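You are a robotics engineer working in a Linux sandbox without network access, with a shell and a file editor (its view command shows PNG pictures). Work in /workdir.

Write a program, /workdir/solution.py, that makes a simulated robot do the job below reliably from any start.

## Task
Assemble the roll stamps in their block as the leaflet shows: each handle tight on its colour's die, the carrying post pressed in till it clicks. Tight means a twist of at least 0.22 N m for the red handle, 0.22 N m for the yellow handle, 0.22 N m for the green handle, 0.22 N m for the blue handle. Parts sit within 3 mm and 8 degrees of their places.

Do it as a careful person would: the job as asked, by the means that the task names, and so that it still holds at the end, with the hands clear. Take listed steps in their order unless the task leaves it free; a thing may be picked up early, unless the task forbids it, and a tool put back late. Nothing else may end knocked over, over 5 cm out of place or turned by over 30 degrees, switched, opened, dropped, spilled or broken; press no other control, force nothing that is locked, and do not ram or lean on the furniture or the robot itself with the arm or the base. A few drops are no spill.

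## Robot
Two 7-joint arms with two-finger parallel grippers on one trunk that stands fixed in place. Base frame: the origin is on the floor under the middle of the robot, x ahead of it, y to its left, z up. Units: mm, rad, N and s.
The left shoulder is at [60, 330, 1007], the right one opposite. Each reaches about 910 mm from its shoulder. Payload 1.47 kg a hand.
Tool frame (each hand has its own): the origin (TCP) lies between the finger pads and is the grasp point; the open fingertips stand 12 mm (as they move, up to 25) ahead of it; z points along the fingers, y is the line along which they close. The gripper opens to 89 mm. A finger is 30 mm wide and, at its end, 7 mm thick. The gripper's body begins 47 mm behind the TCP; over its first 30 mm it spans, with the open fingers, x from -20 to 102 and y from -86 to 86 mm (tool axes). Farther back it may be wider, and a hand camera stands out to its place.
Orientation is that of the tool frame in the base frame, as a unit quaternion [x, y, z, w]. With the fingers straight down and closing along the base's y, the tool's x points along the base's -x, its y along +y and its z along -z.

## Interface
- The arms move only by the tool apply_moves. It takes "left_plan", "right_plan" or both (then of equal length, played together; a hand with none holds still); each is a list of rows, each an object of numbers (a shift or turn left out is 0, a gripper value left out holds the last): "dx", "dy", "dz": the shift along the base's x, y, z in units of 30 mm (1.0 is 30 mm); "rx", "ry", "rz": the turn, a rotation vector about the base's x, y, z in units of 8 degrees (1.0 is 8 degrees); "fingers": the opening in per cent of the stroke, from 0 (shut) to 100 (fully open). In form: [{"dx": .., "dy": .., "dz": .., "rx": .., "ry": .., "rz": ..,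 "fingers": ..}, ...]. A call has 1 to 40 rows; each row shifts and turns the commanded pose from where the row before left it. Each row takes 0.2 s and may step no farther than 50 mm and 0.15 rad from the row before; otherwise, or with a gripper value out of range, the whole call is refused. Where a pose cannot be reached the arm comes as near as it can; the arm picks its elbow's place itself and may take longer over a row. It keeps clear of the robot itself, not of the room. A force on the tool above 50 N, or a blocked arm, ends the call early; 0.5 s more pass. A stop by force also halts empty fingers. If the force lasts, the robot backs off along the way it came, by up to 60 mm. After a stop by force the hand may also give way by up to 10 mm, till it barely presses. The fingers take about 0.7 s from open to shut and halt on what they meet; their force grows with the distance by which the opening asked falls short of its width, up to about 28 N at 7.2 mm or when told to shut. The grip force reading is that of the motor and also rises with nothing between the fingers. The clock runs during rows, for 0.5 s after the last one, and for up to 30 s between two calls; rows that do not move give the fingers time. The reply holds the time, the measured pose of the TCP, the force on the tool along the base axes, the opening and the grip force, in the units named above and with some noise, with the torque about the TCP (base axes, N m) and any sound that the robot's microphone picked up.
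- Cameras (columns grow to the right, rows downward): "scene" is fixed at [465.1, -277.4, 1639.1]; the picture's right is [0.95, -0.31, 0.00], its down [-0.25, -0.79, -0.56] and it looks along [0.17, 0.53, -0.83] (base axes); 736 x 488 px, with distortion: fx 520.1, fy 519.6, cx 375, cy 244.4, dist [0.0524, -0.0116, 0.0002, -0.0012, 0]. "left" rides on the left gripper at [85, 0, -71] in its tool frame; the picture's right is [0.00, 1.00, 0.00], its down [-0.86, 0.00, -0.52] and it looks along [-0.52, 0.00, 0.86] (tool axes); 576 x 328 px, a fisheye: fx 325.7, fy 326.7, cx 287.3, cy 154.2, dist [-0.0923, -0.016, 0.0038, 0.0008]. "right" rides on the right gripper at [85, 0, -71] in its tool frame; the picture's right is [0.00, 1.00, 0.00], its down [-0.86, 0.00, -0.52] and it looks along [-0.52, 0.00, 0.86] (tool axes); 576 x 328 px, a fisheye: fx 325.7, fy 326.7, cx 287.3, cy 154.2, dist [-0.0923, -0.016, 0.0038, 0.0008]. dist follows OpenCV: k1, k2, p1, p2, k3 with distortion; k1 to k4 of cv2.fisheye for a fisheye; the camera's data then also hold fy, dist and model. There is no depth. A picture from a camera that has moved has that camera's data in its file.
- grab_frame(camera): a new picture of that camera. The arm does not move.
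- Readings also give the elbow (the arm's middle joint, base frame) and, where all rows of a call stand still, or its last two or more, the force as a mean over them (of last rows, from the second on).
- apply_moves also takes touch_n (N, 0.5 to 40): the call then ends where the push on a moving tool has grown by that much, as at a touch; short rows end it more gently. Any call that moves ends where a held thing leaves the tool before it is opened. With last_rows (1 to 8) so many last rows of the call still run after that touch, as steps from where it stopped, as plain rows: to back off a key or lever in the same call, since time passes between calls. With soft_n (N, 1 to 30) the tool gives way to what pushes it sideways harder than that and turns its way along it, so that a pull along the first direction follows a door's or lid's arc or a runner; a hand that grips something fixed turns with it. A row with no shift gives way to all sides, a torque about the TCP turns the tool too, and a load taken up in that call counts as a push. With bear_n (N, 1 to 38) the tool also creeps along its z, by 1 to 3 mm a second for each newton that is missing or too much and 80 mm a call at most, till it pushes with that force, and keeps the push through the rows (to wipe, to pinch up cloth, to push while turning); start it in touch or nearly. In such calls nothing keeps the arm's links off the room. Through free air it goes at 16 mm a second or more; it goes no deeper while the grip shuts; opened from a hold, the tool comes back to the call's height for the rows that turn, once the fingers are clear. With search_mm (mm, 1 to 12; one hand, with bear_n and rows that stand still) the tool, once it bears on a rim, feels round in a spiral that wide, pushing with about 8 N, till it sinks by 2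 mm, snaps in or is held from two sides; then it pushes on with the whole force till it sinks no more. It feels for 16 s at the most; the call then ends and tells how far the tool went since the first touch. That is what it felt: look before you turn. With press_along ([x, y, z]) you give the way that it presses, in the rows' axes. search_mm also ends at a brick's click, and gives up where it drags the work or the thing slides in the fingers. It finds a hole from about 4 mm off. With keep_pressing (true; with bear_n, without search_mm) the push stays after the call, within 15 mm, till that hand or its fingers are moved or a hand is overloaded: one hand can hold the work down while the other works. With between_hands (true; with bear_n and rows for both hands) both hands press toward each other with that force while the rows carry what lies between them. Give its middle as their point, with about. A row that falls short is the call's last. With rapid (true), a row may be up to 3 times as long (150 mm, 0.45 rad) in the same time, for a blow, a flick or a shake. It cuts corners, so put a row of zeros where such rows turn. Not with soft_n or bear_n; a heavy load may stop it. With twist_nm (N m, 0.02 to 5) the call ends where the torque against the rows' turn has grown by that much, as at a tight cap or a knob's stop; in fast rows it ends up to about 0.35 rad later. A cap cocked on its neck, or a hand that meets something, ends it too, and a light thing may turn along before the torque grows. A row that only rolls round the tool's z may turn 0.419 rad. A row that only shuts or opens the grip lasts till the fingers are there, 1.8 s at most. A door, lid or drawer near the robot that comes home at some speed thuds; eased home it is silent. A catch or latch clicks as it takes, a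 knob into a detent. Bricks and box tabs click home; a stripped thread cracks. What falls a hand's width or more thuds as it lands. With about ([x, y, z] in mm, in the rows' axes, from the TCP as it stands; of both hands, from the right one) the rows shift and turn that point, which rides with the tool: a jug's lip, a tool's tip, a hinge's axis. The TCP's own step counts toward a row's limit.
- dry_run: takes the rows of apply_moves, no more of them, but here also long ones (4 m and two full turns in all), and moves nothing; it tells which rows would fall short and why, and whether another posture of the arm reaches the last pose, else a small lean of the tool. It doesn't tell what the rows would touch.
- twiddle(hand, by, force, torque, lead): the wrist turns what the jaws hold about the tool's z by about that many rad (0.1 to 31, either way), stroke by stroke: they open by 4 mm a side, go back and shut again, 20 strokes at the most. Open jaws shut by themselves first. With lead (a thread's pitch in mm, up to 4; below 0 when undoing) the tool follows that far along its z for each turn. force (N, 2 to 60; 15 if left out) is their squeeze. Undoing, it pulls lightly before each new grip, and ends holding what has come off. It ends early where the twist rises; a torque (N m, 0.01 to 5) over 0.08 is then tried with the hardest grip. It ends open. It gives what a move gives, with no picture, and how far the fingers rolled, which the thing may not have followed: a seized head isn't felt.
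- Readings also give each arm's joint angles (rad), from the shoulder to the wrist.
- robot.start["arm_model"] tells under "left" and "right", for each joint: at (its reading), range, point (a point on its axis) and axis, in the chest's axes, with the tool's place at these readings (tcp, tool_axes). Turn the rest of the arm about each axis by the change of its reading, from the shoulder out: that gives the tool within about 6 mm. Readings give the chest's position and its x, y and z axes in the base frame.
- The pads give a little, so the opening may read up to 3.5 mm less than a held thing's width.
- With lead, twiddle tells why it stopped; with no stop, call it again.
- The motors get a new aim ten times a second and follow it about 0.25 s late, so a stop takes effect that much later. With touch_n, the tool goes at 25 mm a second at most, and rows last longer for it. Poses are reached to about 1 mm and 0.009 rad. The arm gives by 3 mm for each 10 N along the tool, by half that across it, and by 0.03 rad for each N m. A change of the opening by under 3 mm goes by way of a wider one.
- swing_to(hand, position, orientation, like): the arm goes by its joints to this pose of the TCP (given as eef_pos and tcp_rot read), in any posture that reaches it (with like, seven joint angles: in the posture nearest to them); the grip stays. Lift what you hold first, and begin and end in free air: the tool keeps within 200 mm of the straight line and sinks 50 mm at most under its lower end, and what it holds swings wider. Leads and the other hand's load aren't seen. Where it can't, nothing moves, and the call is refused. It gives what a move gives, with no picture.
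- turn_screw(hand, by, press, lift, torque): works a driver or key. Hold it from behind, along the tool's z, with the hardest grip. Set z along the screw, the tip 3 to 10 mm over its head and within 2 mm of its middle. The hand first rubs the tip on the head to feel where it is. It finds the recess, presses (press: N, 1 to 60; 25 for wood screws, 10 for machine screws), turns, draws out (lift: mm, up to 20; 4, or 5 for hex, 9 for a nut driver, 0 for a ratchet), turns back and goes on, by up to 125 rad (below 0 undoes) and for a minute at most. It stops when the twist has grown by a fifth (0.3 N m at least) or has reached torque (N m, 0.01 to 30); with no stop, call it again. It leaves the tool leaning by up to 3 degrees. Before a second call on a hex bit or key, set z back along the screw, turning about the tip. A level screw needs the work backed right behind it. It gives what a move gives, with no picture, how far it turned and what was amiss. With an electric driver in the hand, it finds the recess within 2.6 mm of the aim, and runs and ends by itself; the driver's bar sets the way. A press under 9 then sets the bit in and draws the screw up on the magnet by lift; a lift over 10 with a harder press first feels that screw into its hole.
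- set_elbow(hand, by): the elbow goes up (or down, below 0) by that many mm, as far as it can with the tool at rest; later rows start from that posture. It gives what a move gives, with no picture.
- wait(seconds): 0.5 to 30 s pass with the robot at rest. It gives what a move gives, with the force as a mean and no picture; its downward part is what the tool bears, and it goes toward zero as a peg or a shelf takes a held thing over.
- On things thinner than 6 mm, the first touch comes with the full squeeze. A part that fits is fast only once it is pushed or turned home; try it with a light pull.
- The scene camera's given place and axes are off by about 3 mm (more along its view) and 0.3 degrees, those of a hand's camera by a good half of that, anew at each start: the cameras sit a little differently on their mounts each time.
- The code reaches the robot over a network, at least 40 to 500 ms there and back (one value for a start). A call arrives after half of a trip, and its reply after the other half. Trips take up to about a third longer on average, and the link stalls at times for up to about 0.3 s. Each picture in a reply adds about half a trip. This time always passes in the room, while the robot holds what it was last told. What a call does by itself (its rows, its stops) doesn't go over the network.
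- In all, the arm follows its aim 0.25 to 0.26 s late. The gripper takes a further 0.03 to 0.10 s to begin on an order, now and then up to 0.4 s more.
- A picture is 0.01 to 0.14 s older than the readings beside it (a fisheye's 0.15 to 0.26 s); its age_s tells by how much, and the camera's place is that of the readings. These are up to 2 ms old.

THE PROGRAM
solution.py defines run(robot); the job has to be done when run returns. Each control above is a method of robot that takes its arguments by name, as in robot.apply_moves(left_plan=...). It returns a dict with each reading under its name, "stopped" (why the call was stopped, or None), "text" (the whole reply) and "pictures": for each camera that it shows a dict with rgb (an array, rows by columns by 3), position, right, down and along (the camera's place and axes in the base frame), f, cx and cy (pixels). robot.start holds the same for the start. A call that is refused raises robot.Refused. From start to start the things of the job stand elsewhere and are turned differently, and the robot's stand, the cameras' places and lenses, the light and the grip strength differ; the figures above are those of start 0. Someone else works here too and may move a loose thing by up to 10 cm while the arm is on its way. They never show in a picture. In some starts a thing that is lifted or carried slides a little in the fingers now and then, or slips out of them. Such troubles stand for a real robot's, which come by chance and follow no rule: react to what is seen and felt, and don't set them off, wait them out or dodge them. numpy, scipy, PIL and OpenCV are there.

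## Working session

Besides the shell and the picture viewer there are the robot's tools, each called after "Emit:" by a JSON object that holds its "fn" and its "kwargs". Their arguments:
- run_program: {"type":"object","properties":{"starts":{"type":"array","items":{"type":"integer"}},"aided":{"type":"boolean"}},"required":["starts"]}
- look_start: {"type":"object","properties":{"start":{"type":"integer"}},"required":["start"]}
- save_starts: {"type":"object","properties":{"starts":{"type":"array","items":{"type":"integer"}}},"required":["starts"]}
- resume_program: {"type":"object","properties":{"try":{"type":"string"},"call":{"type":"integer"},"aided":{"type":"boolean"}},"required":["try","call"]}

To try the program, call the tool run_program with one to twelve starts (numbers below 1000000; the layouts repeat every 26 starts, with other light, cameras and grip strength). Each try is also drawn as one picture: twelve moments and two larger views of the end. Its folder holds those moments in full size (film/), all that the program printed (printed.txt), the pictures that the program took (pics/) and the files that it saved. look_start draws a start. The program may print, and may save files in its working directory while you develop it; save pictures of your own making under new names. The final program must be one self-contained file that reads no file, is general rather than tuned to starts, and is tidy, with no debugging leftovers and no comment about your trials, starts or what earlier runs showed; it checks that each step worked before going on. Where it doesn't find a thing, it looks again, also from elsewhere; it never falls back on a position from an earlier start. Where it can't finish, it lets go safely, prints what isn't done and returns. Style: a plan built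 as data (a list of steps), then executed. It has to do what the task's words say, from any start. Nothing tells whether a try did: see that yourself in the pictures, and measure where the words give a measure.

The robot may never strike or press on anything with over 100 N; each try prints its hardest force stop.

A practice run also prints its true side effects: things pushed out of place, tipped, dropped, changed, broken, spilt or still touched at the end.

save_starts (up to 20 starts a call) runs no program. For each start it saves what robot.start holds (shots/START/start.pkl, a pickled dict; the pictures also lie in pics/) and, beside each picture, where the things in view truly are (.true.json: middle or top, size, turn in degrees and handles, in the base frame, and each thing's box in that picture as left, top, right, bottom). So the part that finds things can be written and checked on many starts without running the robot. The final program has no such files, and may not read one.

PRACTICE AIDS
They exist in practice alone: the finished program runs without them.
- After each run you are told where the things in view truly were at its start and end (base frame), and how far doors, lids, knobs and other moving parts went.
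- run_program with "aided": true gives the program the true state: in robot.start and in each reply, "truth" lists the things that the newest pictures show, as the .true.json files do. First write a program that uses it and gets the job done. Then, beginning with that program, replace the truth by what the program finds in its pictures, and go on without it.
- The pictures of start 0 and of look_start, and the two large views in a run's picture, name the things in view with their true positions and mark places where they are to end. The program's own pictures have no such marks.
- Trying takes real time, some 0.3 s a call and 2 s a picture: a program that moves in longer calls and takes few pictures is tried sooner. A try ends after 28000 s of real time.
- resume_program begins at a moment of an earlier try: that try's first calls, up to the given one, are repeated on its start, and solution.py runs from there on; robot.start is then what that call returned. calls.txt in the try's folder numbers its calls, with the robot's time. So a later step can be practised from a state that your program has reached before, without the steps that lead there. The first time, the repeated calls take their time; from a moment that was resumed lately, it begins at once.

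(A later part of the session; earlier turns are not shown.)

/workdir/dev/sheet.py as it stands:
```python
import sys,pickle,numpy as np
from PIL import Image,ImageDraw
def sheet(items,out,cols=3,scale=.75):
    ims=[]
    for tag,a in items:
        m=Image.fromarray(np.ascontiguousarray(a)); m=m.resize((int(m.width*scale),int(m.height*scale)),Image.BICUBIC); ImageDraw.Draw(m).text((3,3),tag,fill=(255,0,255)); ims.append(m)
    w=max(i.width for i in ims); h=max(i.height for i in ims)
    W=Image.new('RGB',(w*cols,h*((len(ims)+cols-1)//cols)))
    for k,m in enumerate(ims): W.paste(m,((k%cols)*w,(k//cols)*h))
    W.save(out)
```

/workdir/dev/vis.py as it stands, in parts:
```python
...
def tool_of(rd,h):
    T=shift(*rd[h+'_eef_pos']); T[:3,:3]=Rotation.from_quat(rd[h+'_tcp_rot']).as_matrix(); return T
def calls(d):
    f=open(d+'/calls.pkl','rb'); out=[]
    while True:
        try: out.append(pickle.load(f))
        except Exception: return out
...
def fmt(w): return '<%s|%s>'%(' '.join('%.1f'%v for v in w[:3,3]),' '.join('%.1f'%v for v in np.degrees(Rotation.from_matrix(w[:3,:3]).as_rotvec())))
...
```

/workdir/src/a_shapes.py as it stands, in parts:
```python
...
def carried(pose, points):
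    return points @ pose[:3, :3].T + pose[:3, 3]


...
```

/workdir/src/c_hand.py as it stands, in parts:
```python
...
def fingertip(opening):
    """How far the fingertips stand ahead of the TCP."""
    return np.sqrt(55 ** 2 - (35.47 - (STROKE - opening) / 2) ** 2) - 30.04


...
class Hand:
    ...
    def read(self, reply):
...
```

Emit:
{"fn": "run_program", "kwargs": {"starts": [3,4,8], "aided": true}}

```text
start 3: the program ran to its end; ended at 1176 s after 471 calls; force stops 0; side effects: none; picture: runs/016_start3/film.png
truly, at the start (base frame, mm): marble stamp block middle [719.0, 165.0, 756.0], turned -77.0 degrees; red kaiser die middle [789.0, 398.0, 761.0], turned -60.0 degrees; ferrule middle [693.0, 392.0, 745.0], turned -28.0 degrees; yellow cross die middle [700.0, 528.0, 761.0], turned -67.0 degrees; ferrule middle [596.0, 272.0, 745.0], turned -7.0 degrees; green star die middle [869.0, 492.0, 761.0], turned -27.0 degrees; ferrule middle [593.0, 135.0, 745.0], turned -30.0 degrees; blue flower die middle [592.0, 375.0, 761.0], turned 5.0 degrees; ferrule middle [584.0, 44.0, 745.0], turned 15.0 degrees; red handle middle [701.0, -151.0, 770.0], turned -23.0 degrees; yellow handle middle [614.0, -70.0, 770.0], turned 22.0 degrees; green handle middle [729.0, -63.0, 770.0], turned 35.0 degrees; blue handle middle [607.0, -146.0, 770.0], turned -13.0 degrees; carrying post middle [880.0, -106.0, 808.0], turned -90.0 degrees
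truly, at the end (base frame, mm): marble stamp block middle [719.0, 165.0, 756.0], turned -77.0 degrees; red kaiser die middle [694.0, 289.0, 781.0], turned -79.0 degrees; ferrule middle [731.0, 114.0, 789.0], turned -47.0 degrees; yellow cross die middle [707.0, 217.0, 781.0], turned -78.0 degrees; ferrule middle [691.0, 288.0, 789.0], turned -19.0 degrees; green star die middle [730.0, 113.0, 781.0], turned -80.0 degrees; ferrule middle [707.0, 216.0, 789.0], turned -33.0 degrees; blue flower die middle [746.0, 41.0, 781.0], turned 9.0 degrees; ferrule middle [747.0, 41.0, 789.0], turned 26.0 degrees; red handle middle [691.0, 289.0, 824.0], turned 38.0 degrees; yellow handle middle [707.0, 217.0, 824.0], turned 99.0 degrees; green handle middle [730.0, 113.0, 824.0], turned 102.0 degrees; blue handle middle [746.0, 41.0, 824.0], turned 59.0 degrees; carrying post middle [719.0, 165.0, 822.0], turned -78.0 degrees; green mailer left front ear middle [566.0, -486.0, 741.0], turned to -0.0 degrees (shut 90.0, open 0.0); green mailer left wall top middle [650.0, -442.0, 741.0], turned to 0.0 degrees (shut 90.0, open 0.0)
truly, parts that move: green mailer left front ear turns from 90 (shut) to 0 (open) degrees: -0 at the start, -0 to -0 on the way, -0 at the end; green mailer left wall top turns from 90 (shut) to 0 (open) degrees: 0 at the start, 0 to 0 on the way, 0 at the end

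start 4: the program ran to its end; ended at 488 s after 202 calls; force stops 0; side effects: none; picture: runs/016_start4/film.png
truly, at the start (base frame, mm): marble stamp block middle [729.0, 200.0, 756.0], turned -102.0 degrees; red kaiser die middle [683.0, 447.0, 761.0], turned -85.0 degrees; ferrule middle [551.0, 200.0, 745.0], turned 21.0 degrees; yellow cross die middle [691.0, 548.0, 761.0], turned -47.0 degrees; ferrule middle [603.0, 232.0, 745.0], turned 27.0 degrees; green star die middle [858.0, 447.0, 761.0], turned -52.0 degrees; ferrule middle [599.0, 144.0, 745.0], turned 1.0 degrees; blue flower die middle [593.0, 338.0, 761.0], turned -1.0 degrees; ferrule middle [595.0, 35.0, 745.0], turned -15.0 degrees; red handle middle [714.0, -129.0, 770.0], turned 39.0 degrees; yellow handle middle [664.0, -9.0, 770.0], turned 1.0 degrees; green handle middle [822.0, -21.0, 770.0], turned -14.0 degrees; blue handle middle [597.0, -26.0, 770.0], turned -24.0 degrees; carrying post middle [819.0, -132.0, 808.0], turned -92.0 degrees; green sheer curtain middle [410.0, 778.0, 1247.0], its own corners [[298.0, 811.0, 282.0], [704.0, 852.0, 99.0], [660.0, 811.0, 2385.0], [11.0, 789.0, 2385.0]], 3% lying open
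truly, at the end (base frame, mm): marble stamp block middle [729.0, 200.0, 756.0], turned -102.0 degrees; red kaiser die middle [758.0, 323.0, 781.0], turned -103.0 degrees; ferrule middle [551.0, 200.0, 745.0], turned 21.0 degrees; yellow cross die middle [740.0, 252.0, 781.0], turned -103.0 degrees; ferrule middle [603.0, 232.0, 745.0], turned 27.0 degrees; green star die middle [841.0, 406.0, 758.0], turned 66.0 degrees; ferrule middle [599.0, 144.0, 745.0], turned 1.0 degrees; blue flower die middle [593.0, 338.0, 761.0], turned -1.0 degrees; ferrule middle [595.0, 35.0, 745.0], turned -15.0 degrees; red handle middle [714.0, -129.0, 770.0], turned 39.0 degrees; yellow handle middle [664.0, -9.0, 770.0], turned 1.0 degrees; green handle middle [822.0, -21.0, 770.0], turned -14.0 degrees; blue handle middle [597.0, -26.0, 770.0], turned -24.0 degrees; carrying post middle [819.0, -132.0, 808.0], turned -92.0 degrees; green sheer curtain middle [410.0, 778.0, 1247.0], its own corners [[298.0, 811.0, 282.0], [704.0, 852.0, 99.0], [660.0, 811.0, 2385.0], [11.0, 789.0, 2385.0]], 3% lying open; starter tin middle [629.0, -300.0, 749.0], turned -84.0 degrees
truly, parts that move: green mailer left front ear turns from 90 (shut) to 0 (open) degrees: -0 at the start, -0 to -0 on the way, -0 at the end; green mailer left wall top turns from 90 (shut) to 0 (open) degrees: 0 at the start, 0 to 0 on the way, 0 at the end
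Stopped, as no way was found to bring the green die to its seat. Not done: place_part green die; place_part blue die; place_part red ferrule; place_part yellow ferrule; place_part green ferrule; place_part blue ferrule; start_handle red handle; tighten_handle red handle; start_handle yellow handle; tighten_handle yellow handle; start_handle green handle; tighten_handle green handle; start_handle blue handle; tighten_handle blue handle; place_part post; press_post post; clear_hands

start 8: the program ran to its end; ended at 1038 s after 457 calls; force stops 0; side effects: none; picture: runs/016_start8/film.png
truly, at the start (base frame, mm): marble stamp block middle [740.0, 182.0, 756.0], turned -80.0 degrees; red kaiser die middle [693.0, 412.0, 761.0], turned -81.0 degrees; ferrule middle [622.0, 271.0, 745.0], turned 9.0 degrees; yellow cross die middle [602.0, 533.0, 761.0], turned -58.0 degrees; ferrule middle [586.0, 222.0, 745.0], turned -2.0 degrees; green star die middle [875.0, 421.0, 761.0], turned -66.0 degrees; ferrule middle [567.0, 98.0, 745.0], turned 22.0 degrees; blue flower die middle [597.0, 440.0, 761.0], turned -12.0 degrees; ferrule middle [623.0, 10.0, 745.0], turned 33.0 degrees; red handle middle [670.0, -194.0, 770.0], turned -23.0 degrees; yellow handle middle [558.0, 15.0, 770.0], turned -10.0 degrees; green handle middle [562.0, -60.0, 770.0], turned -32.0 degrees; blue handle middle [596.0, -179.0, 770.0], turned 7.0 degrees; carrying post middle [779.0, -94.0, 808.0], turned -66.0 degrees; starter tin middle [629.0, -300.0, 749.0], turned -84.0 degrees; small stand middle [779.0, -94.0, 753.0], turned -66.0 degrees
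truly, at the end (base frame, mm): marble stamp block middle [740.0, 182.0, 756.0], turned -80.0 degrees; red kaiser die middle [721.0, 308.0, 781.0], turned -82.0 degrees; ferrule middle [719.0, 307.0, 789.0], turned 2.0 degrees; yellow cross die middle [731.0, 234.0, 781.0], turned -82.0 degrees; ferrule middle [731.0, 234.0, 789.0], turned 7.0 degrees; green star die middle [749.0, 130.0, 781.0], turned -82.0 degrees; ferrule middle [750.0, 130.0, 789.0], turned 28.0 degrees; blue flower die middle [762.0, 57.0, 781.0], turned -83.0 degrees; ferrule middle [763.0, 57.0, 789.0], turned 39.0 degrees; red handle middle [719.0, 307.0, 824.0], turned 77.0 degrees; yellow handle middle [731.0, 234.0, 824.0], turned 68.0 degrees; green handle middle [749.0, 130.0, 824.0], turned 53.0 degrees; blue handle middle [762.0, 57.0, 824.0], turned 71.0 degrees; carrying post middle [740.0, 182.0, 822.0], turned -80.0 degrees; green mailer left front ear middle [566.0, -486.0, 741.0], turned to -0.0 degrees (shut 90.0, open 0.0); green mailer left wall top middle [650.0, -442.0, 741.0], turned to 0.0 degrees (shut 90.0, open 0.0)
truly, parts that move: green mailer left front ear turns from 90 (shut) to 0 (open) degrees: -0 at the start, -0 to -0 on the way, -0 at the end; green mailer left wall top turns from 90 (shut) to 0 (open) degrees: 0 at the start, 0 to 0 on the way, 0 at the end
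```

```bash
cd /workdir && cp -r src /tmp/src_016; grep -v "found" runs/016_start4/log.txt | cut -c1-150 | sed -n '22,60p'; for s in 3 8; do echo == $s; grep -A0 -E "TROUBLE|unsure|reply|END" runs/016_start$s/log.txt | cut -c1-150 | head -24; done
```

```text
64 158s p25 measure block 0.76 <0.9 -0.9 0.0|0.0 0.0 -0.2>
66 164s p25 lowered red die 7.10 [-0.40 -0.10 0.50] <-1.2 -0.1 -7.1|0.2 0.0 -0.3>
67 166s p25 sunk 7.60 <-0.8 -0.3 -7.6|0.2 -0.1 0.0>
70 169s p26 seated red die 0.74 <0.1 -0.1 0.0|0.0 0.0 -1.3>
70 169s p26 STEP place_part yellow die
70 169s p26 plan yellow die left [0 0] True <690.3 549.5 777.8|166.9 67.4 0.0> <739.6 250.8 760.0|0.0 0.0 -12.3>
72 173s p27 sight yellow die 0.80 <-1.0 -1.2 0.0|0.0 0.0 -0.3>
74 175s p28 sight yellow die 0.73 <-0.4 -0.4 0.0|0.0 0.0 0.2>
77 182s p29 sight yellow die 0.64 <-1.1 -0.2 0.0|0.0 0.0 0.4>
77 182s p29 picked yellow die 44.80 <-1.7 0.4 37.3|-179.7 1.1 -0.0> <-0.9 -0.1 -1.1|-0.0 -0.0 0.4>
80 189s p30 hold yellow die 0.71 0.71 0.45 <0.2 -0.0 0.3|-0.0 -0.4 0.0>
80 189s p30 measure block 0.77 <-0.5 0.1 0.0|0.0 0.0 0.2>
82 194s p30 lowered yellow die 6.90 [0.30 0.20 -1.30] <-0.5 -0.1 -6.9|-0.2 0.0 0.2>
83 196s p30 sunk 0.00 <-0.4 -0.1 -0.0|-0.1 -0.1 -0.0>
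86 200s p31 seated yellow die 0.79 <0.3 0.4 0.0|0.0 0.0 -0.8>
86 200s p31 STEP place_part green die
86 200s p31 plan green die left [0 30] True <856.5 447.1 781.5|-171.3 -12.8 -45.9> <717.3 147.2 760.0|-0.0 -0.0 -42.0>
88 204s p32 sight green die 0.74 <-0.7 0.5 0.0|-0.0 -0.0 -1.4>
90 206s p33 sight green die 0.70 <0.4 0.1 0.0|0.0 0.0 0.8>
93 213s p34 sight green die 0.63 <0.2 -0.5 0.0|0.0 0.0 0.0>
93 213s p34 picked green die 50.10 <-20.8 0.7 38.0|-173.8 0.0 -46.9> <-0.3 0.3 -1.3|-0.0 -0.0 -0.1>
94 216s p34    reply None stopped in row 9 (left hand): the held thing left the tool; the commanded pose is now the measured one 
94 216s p34 TROUBLE the part slipped out of the fingers
94 216s p34 STEP place_part green die
112 252s p40 block 0.79 <729.3 199.8 740.0|-0.0 -0.0 -102.0>
112 252s p40 plan green die left [0 20] True <841.0 410.1 780.8|-175.0 -14.8 -30.9> <718.3 147.7 760.0|-0.0 -0.0 -42.0>
114 269s p41 sight green die 0.47 <-2.1 -0.1 0.0|-0.0 0.0 -3.1>
116 272s p42 sight green die 0.38 <0.2 1.0 0.0|-0.0 0.0 -5.8>
116 272s p42 TROUBLE the green die is not where it was seen
116 272s p42 STEP place_part green die
134 309s p48 block 0.77 <729.5 199.8 740.0|-0.0 -0.0 -102.0>
136 324s p49 unsure [[green die 0.46]]
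138 328s p50 unsure [[green die 0.46]]
140 333s p51 unsure [[green die 0.46]]
142 338s p52 unsure [[green die 0.46]]
144 343s p53 unsure [[green die 0.46]]
146 348s p54 unsure [[green die 0.46]]
150 359s p55 unsure [[green die 0.46]]
152 364s p56 unsure [[green die 0.46]]
== 3
174 341s p53    reply None stopped in row 5 (left hand): it sank and bears again, or is held from two sides; the commanded pose is now the measured on
--
182 359s p55 TROUBLE the red handle is not where it was seen
--
464 1164s p94    reply snap None 
--
471 1176s p95 END cpu 65.12
== 8
51 99s p20    reply None stopped in row 7 (left hand): the held thing left the tool; the commanded pose is now the measured one 
51 99s p20 TROUBLE the part slipped out of the fingers
--
452 1028s p96    reply snap stopped in row 14 (left hand): the force on the tool changed by as much as was asked; the commanded pose now lies on the r
--
457 1038s p96 END cpu 63.45
```

```bash
cd /workdir && awk '/STEP start_handle red/,/STEP start_handle yellow/' runs/016_start3/log.txt | cut -c1-170 | tail -34; tail -22 runs/016_start3/log.txt | cut -c1-150
```

```text
204 394s p61 found blue handle 0.75 <608.1 -149.0 740.0|0.0 0.0 0.4>
204 394s p61 found post 0.78 <883.1 -110.3 746.0|0.0 0.0 179.5>
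204 394s p61 plan red handle right [0 0] False <667.2 -192.8 799.4|178.6 22.2 0.0> <570.0 -30.0 740.0|0.0 0.0 0.0>
208 419s p62 sight red handle 0.81 <0.3 0.8 0.0|0.0 0.0 0.0>
210 421s p63 sight red handle 0.80 <-0.3 -0.1 0.0|0.0 0.0 -0.0>
213 427s p64 sight red handle 0.74 <-0.7 -2.8 0.0|0.0 0.0 0.0>
213 427s p64 picked red handle 33.20 <-1.3 2.7 60.5|180.0 0.1 -0.2> <-1.0 0.0 -0.8|-0.0 -0.0 -0.7>
216 433s p65 hold red handle 0.73 0.76 1.35 <1.1 0.0 0.4|0.0 -1.4 -0.0>
219 440s p65 plan red handle left [0 10] True <568.1 -28.9 799.2|170.8 -45.8 14.9> <691.0 288.8 799.0|-0.0 0.0 -2.2>
227 456s p66 sight red handle 0.83 <-2.9 4.2 0.0|-0.0 -0.0 -0.0>
231 461s p67 sight red handle 0.81 <0.1 0.1 0.0|0.0 0.0 0.0>
234 467s p68 sight red handle 0.70 <-0.2 -0.3 0.0|0.0 0.0 0.0>
234 467s p68 picked red handle 33.50 <-7.8 0.1 59.3|179.3 0.4 15.6> <1.0 0.1 2.3|0.0 0.0 -0.3>
237 474s p69 hold red handle 0.67 0.67 1.64 <1.6 0.0 0.0|0.0 -2.2 -0.0>
237 474s p69 measure block 0.74 <0.4 -0.3 0.0|0.0 0.0 -0.1>
239 479s p69 lowered red handle 1.50 [-0.40 -0.80 -1.10] <0.2 -0.1 -1.5|-0.0 -0.1 -0.1>
239 479s p69 sunk 1.50 <0.2 -0.1 -1.5|-0.0 -0.1 -0.1>
241 486s p69 started 270.00 <0.6 -0.3 -0.4|-0.6 0.0 -137.6> [-0.20 -0.40 1.50]
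244 489s p70 seated red handle 0.80 <1.0 0.7 0.0|0.0 0.0 0.0>
244 489s p70 STEP tighten_handle red handle
244 489s p70 stroke red handle 0.00 208.54 270.00
247 500s p70 grip 33.20 [-0.20 0.70 0.00] 27.50 <0.3 0.9 0.2|-0.3 -0.0 0.0>
248 508s p70 turned 263.84 0.10 None [0.50 0.30 -0.50] [0.07 0.01 0.01]
251 518s p70 grip 33.20 [0.80 -0.20 0.70] 27.70 <0.8 -0.1 -2.2|0.1 -0.0 0.2>
252 526s p70 turned 263.94 0.10 None [-1.90 -0.10 0.30] [-0.05 -0.02 0.01]
255 536s p70 grip 33.20 [0.50 0.20 -0.10] 28.00 <0.9 0.3 -1.7|-0.1 0.2 -0.4>
256 544s p70 turned 263.84 0.10 None [0.00 0.30 -0.50] [-0.07 0.00 -0.01]
259 554s p70 grip 33.70 [0.00 0.10 -0.20] 28.10 <-0.6 0.5 -2.7|-0.2 -0.2 -0.4>
260 562s p70 turned 263.84 0.10 None [-0.80 0.20 -0.20] [0.03 0.04 0.02]
263 573s p70 grip 33.70 [-0.20 -0.30 0.00] 28.00 <0.5 0.3 -2.8|-0.2 -0.2 -0.5>
264 580s p70 turned 248.04 0.10 stopped in row 33 (left hand): the torque grew by the amount [1.20 1.00 0.10] [0.01 -0.05 -0.11]
267 591s p70 grip 33.20 [0.90 0.10 1.90] 27.60 <-0.1 -0.1 -1.7|0.2 -0.2 -0.3>
268 594s p70 turned 12.15 0.30 stopped in row 7 (left hand): the torque grew by the amount  [0.80 -1.00 0.80] [0.06 -0.01 0.02]
273 601s p70 STEP start_handle yellow handle
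427 1087s p86 turned 10.11 0.30 stopped in row 6 (left hand): the torque grew by the amount  [-0.80 -0.50 0.70] [0.01 0.05 -0.06]
430 1092s p86 STEP place_part post
430 1092s p86 plan post right [0 40] False <873.5 -110.2 874.4|169.0 -0.7 61.5> <610.0 40.0 740.0|0.0 0.0 0.0>
434 1104s p87 sight post 0.74 <-2.0 2.0 0.0|0.0 0.0 -0.1>
436 1107s p88 sight post 0.81 <-0.0 -0.4 0.0|-0.0 -0.0 0.1>
439 1113s p89 sight post 0.81 <0.0 -1.8 0.0|-0.0 -0.0 0.1>
439 1113s p89 picked post 54.30 <-76.2 3.1 105.4|-169.0 -0.0 -61.7> <-0.4 0.9 -3.8|0.0 0.0 -0.0>
442 1119s p90 hold post 0.92 0.91 0.51 <0.5 -0.0 0.1|0.0 -0.2 0.0>
445 1126s p90 plan post left [0 10] True <608.3 40.0 866.8|179.3 -0.0 15.7> <717.8 165.5 760.0|0.0 0.0 12.7>
451 1140s p91 sight post 0.88 <-0.8 5.1 -0.0|-0.0 0.0 0.6>
453 1142s p92 sight post 0.87 <-0.3 -0.2 -0.0|0.0 0.0 -0.3>
456 1148s p93 sight post 0.79 <0.0 0.2 -0.0|-0.0 0.0 0.2>
456 1148s p93 picked post 53.90 <-20.2 0.4 126.1|179.2 -0.1 15.3> <0.3 0.0 0.4|0.0 0.0 -0.2>
461 1156s p94 hold post 0.83 0.82 3.22 <-3.1 -0.0 0.6|-0.0 1.6 0.0>
461 1156s p94 measure block 0.76 <0.5 0.7 0.0|0.0 0.0 -0.1>
463 1162s p94 lowered post 9.60 [0.80 -0.20 -0.50] <1.9 -0.2 -9.4|-0.1 -0.0 -0.2>
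464 1164s p94    reply snap None 
464 1164s p94 sunk 0.30 <0.1 0.5 -0.3|0.1 -0.0 0.3>
467 1168s p95 seated post 0.88 <-0.5 -0.1 0.0|0.0 0.0 -0.2>
467 1168s p95 STEP press_post post
467 1168s p95 STEP clear_hands
471 1176s p95 END cpu 65.12
```

```bash
cd /workdir && grep -v "found [rybp]\|found green [fh]" runs/016_start4/log.txt | cut -c1-150 | sed -n '61,75p'; python3 - <<'E'
exec(open('/workdir/dev/vis.py').read())
for n,name,kw,rep,e in calls('runs/016_start4'):
    if n in(114,116,136):
        print([t for t in rep['truth'] if 'green star' in t['name']])
E
python3 dev/show.py runs/016_start4 34 38 41 42 49 50
```

```text
146 348s p54 unsure [[green die 0.46]]
150 359s p55 unsure [[green die 0.46]]
152 364s p56 unsure [[green die 0.46]]
152 364s p56 found green die 0.46 <839.8 409.8 740.0|0.0 0.0 9.3>
152 364s p56 plan green die left [0 20] True <842.6 410.3 780.8|-175.1 -14.3 -30.9> <718.4 147.8 760.0|-0.0 -0.0 -42.0>
156 376s p57 sight green die 0.47 <-3.8 0.1 0.0|0.0 0.0 -5.8>
158 378s p58 sight green die 0.38 <3.2 0.5 0.0|-0.0 -0.0 6.4>
158 378s p58 TROUBLE the green die is not where it was seen
158 378s p58 STEP place_part green die
176 415s p64 block 0.77 <729.9 199.9 740.0|-0.0 -0.0 -102.0>
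178 430s p65 unsure [[green die 0.51]]
180 434s p66 unsure [[green die 0.51]]
182 439s p67 unsure [[green die 0.51]]
184 443s p68 unsure [[green die 0.51]]
186 448s p69 unsure [[green die 0.51]]
[{'name': 'green star die', 'centre': [841.0, 406.0, 758.0], 'size': [58.0, 50.0, 43.0], 'yaw': 66.0, 'tilt': 139, 'foot_top_z': [717.0, 799.0]}]
[{'name': 'green star die', 'centre': [841.0, 406.0, 758.0], 'size': [58.0, 50.0, 43.0], 'yaw': 66.0, 'tilt': 139, 'foot_top_z': [717.0, 799.0]}]
[{'name': 'green star die', 'centre': [841.0, 406.0, 758.0], 'size': [58.0, 50.0, 43.0], 'yaw': 66.0, 'tilt': 139, 'foot_top_z': [717.0, 799.0]}]
```

View /workdir/pics/show.png

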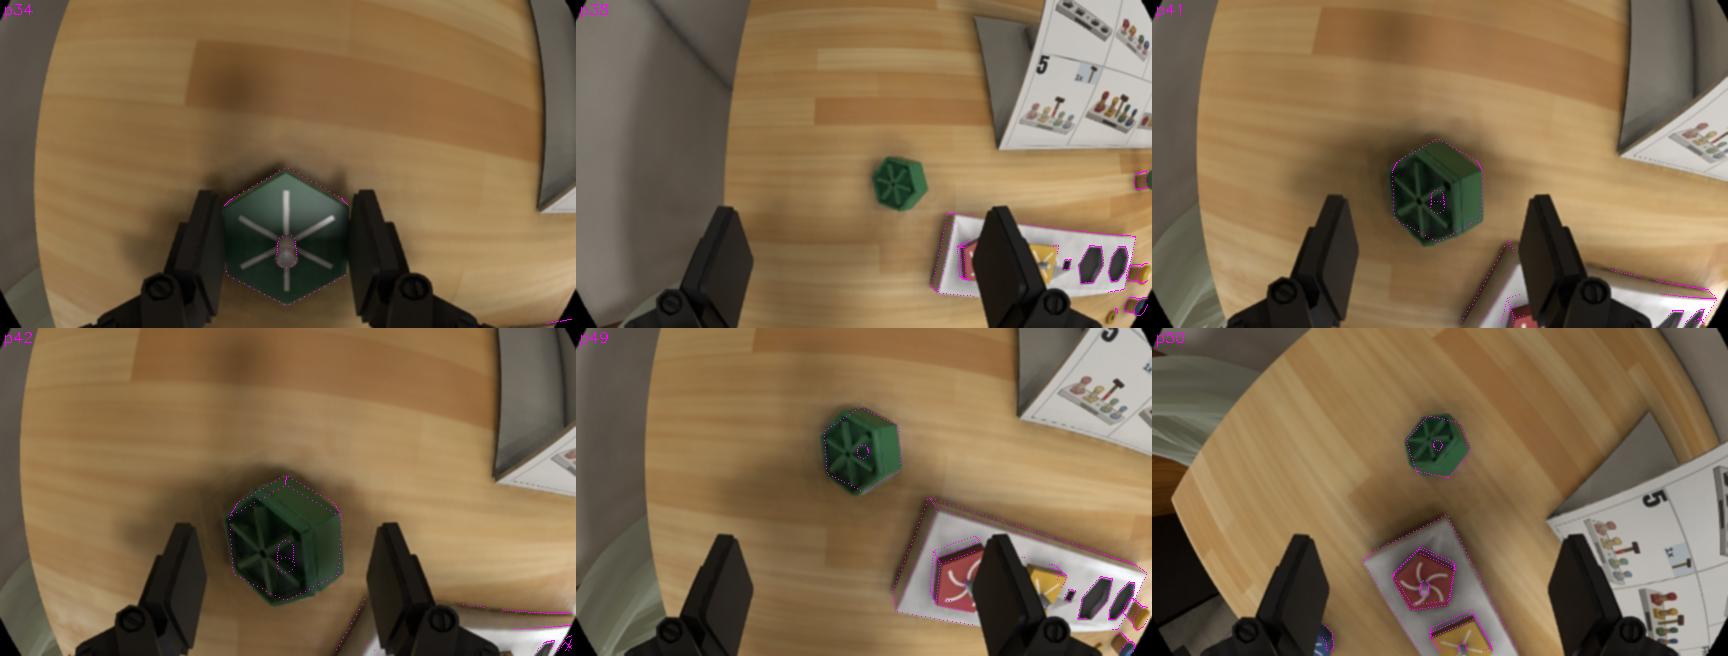

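```bash
cd /workdir && python3 - <<'E'
exec(open('/workdir/dev/vis.py').read())
for d,ns in (('runs/016_start4',(93,94)),('runs/016_start8',(50,51))):
  for n,name,kw,rep,e in calls(d):
    if n==ns[0]:
        T=e['tool']; t=min((t for t in rep['truth'] if 'centre' in t),key=lambda t:np.linalg.norm(T[:3,3]-t['centre'])); print(t['name'],t['centre'],t['yaw'],fmt(T),e['width'])
        f=fingertip(e['width']); c=carried(T,np.array([[15,0,f],[-15,0,f]]))-[*t['centre'][:2],740]; print('tip corners',c.round(1))
    if n==ns[1]:
        print(np.round([[r[k] for k in('dx','dy','dz','rx','ry','rz')] for r in kw['left_plan']],1)[:10].tolist()); print(fmt(tool_of(rep,'left')),rep['left_width'],rep.get('heard'))
E
grep -E "^(4[0-9]|5[0-9]|6[0-9]|7[0-9]) " runs/016_start8/log.txt | grep -v "found [rgbp]\|found yellow [fh]" | cut -c1-160
```

```text
green star die [858.0, 448.0, 761.0] -52.0 <856.4 448.0 783.3|-171.4 -11.9 -46.3> 50.1
tip corners [[22.5  3.4 31.3]
 [-3.2 -0.2 16.2]]
[[0.0, 0.0, 1.0, 0.0, 0.0, 0.0], [0.0, 0.0, 1.0, 0.0, 0.0, 0.0], [0.0, 0.0, 1.0, 0.0, 0.0, 0.0], [-0.4, -0.9, 0.0, 0.0, -0.0, -0.6], [-0.4, -0.9, 0.0, -0.0, -0.0, -0.6], [-0.4, -0.9, 0.0, -0.0, -0.0, -0.6], [-0.4, -0.9, 0.0, -0.0, -0.0, -0.6], [-0.4, -0.9, 0.0, -0.0, -0.0, -0.6], [-0.4, -0.9, 0.0, -0.0, -0.0, -0.6], [-0.4, -0.9, 0.0, -0.0, -0.0, -0.6]]
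<806.4 346.1 870.8|171.0 -14.2 46.6> 0.0 None
yellow cross die [602.0, 533.0, 762.0] -57.0 <602.1 533.1 778.6|-172.4 -51.2 -0.0> 45.3
tip corners [[ 12.7   8.3  15.4]
 [-12.5  -8.   15.3]]
[[0.0, 0.0, 1.0, 0.0, 0.0, 0.0], [0.0, 0.0, 1.0, 0.0, 0.0, 0.0], [0.0, 0.0, 1.0, 0.0, 0.0, 0.0], [0.4, -0.9, 0.0, 0.0, 0.0, -0.3], [0.4, -0.9, 0.0, 0.0, 0.0, -0.3], [0.4, -0.9, 0.0, 0.0, 0.0, -0.3], [0.4, -0.9, 0.0, 0.0, 0.0, -0.3], [0.4, -0.9, 0.0, 0.0, 0.0, -0.3], [0.4, -0.9, 0.0, 0.0, 0.0, -0.3], [0.4, -0.9, 0.0, 0.0, 0.0, -0.3]]
<630.0 466.6 864.2|174.5 43.9 0.2> 0.0 None
40 83s p16 lowered red die 0.10 [-1.30 1.00 0.80] <-0.4 -0.5 -0.1|-0.1 0.0 -0.1>
40 83s p16 sunk 0.10 <-0.4 -0.5 -0.1|-0.1 0.0 -0.1>
43 86s p17 seated red die 0.70 <0.4 0.6 0.0|0.0 0.0 -0.6>
43 86s p17 STEP place_part yellow die
43 86s p17 plan yellow die left [0 0] True <601.1 538.7 777.8|172.7 50.8 0.0> <731.0 233.1 760.0|0.0 0.0 10.1>
45 90s p18 sight yellow die 0.78 <-2.3 -5.7 0.0|0.0 0.0 0.1>
47 91s p19 sight yellow die 0.73 <-0.8 0.5 0.0|0.0 0.0 0.1>
50 97s p20 sight yellow die 0.71 <-0.1 -0.2 0.0|0.0 0.0 0.5>
50 97s p20 picked yellow die 45.30 <-1.0 0.3 38.6|179.9 -0.4 0.1> <-0.5 0.0 -0.6|0.0 0.0 0.4>
51 99s p20    reply None stopped in row 7 (left hand): the held thing left the tool; the commanded pose is now the measured one 
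51 99s p20 TROUBLE the part slipped out of the fingers
51 99s p20 STEP place_part yellow die
69 128s p26 block 0.83 <740.1 182.2 740.0|0.0 0.0 -79.8>
69 128s p26 found yellow die 0.70 <577.7 530.6 740.0|0.0 0.0 53.9>
69 128s p26 plan yellow die left [0 0] True <577.7 530.6 777.8|160.4 81.6 0.0> <730.7 234.6 760.0|0.0 0.0 10.2>
71 145s p27 sight yellow die 0.80 <0.2 -1.1 0.0|0.0 0.0 0.4>
73 147s p28 sight yellow die 0.78 <-0.4 0.2 0.0|0.0 0.0 -0.0>
76 152s p29 sight yellow die 0.62 <0.1 0.4 0.0|0.0 0.0 -0.2>
76 152s p29 picked yellow die 44.60 <0.4 0.2 38.9|179.9 0.5 0.1> <0.1 -0.0 0.1|-0.0 -0.0 -0.0>
79 158s p30 hold yellow die 0.31 0.76 3.39 <0.0 -0.0 -3.3|0.0 -0.1 -0.0>
```

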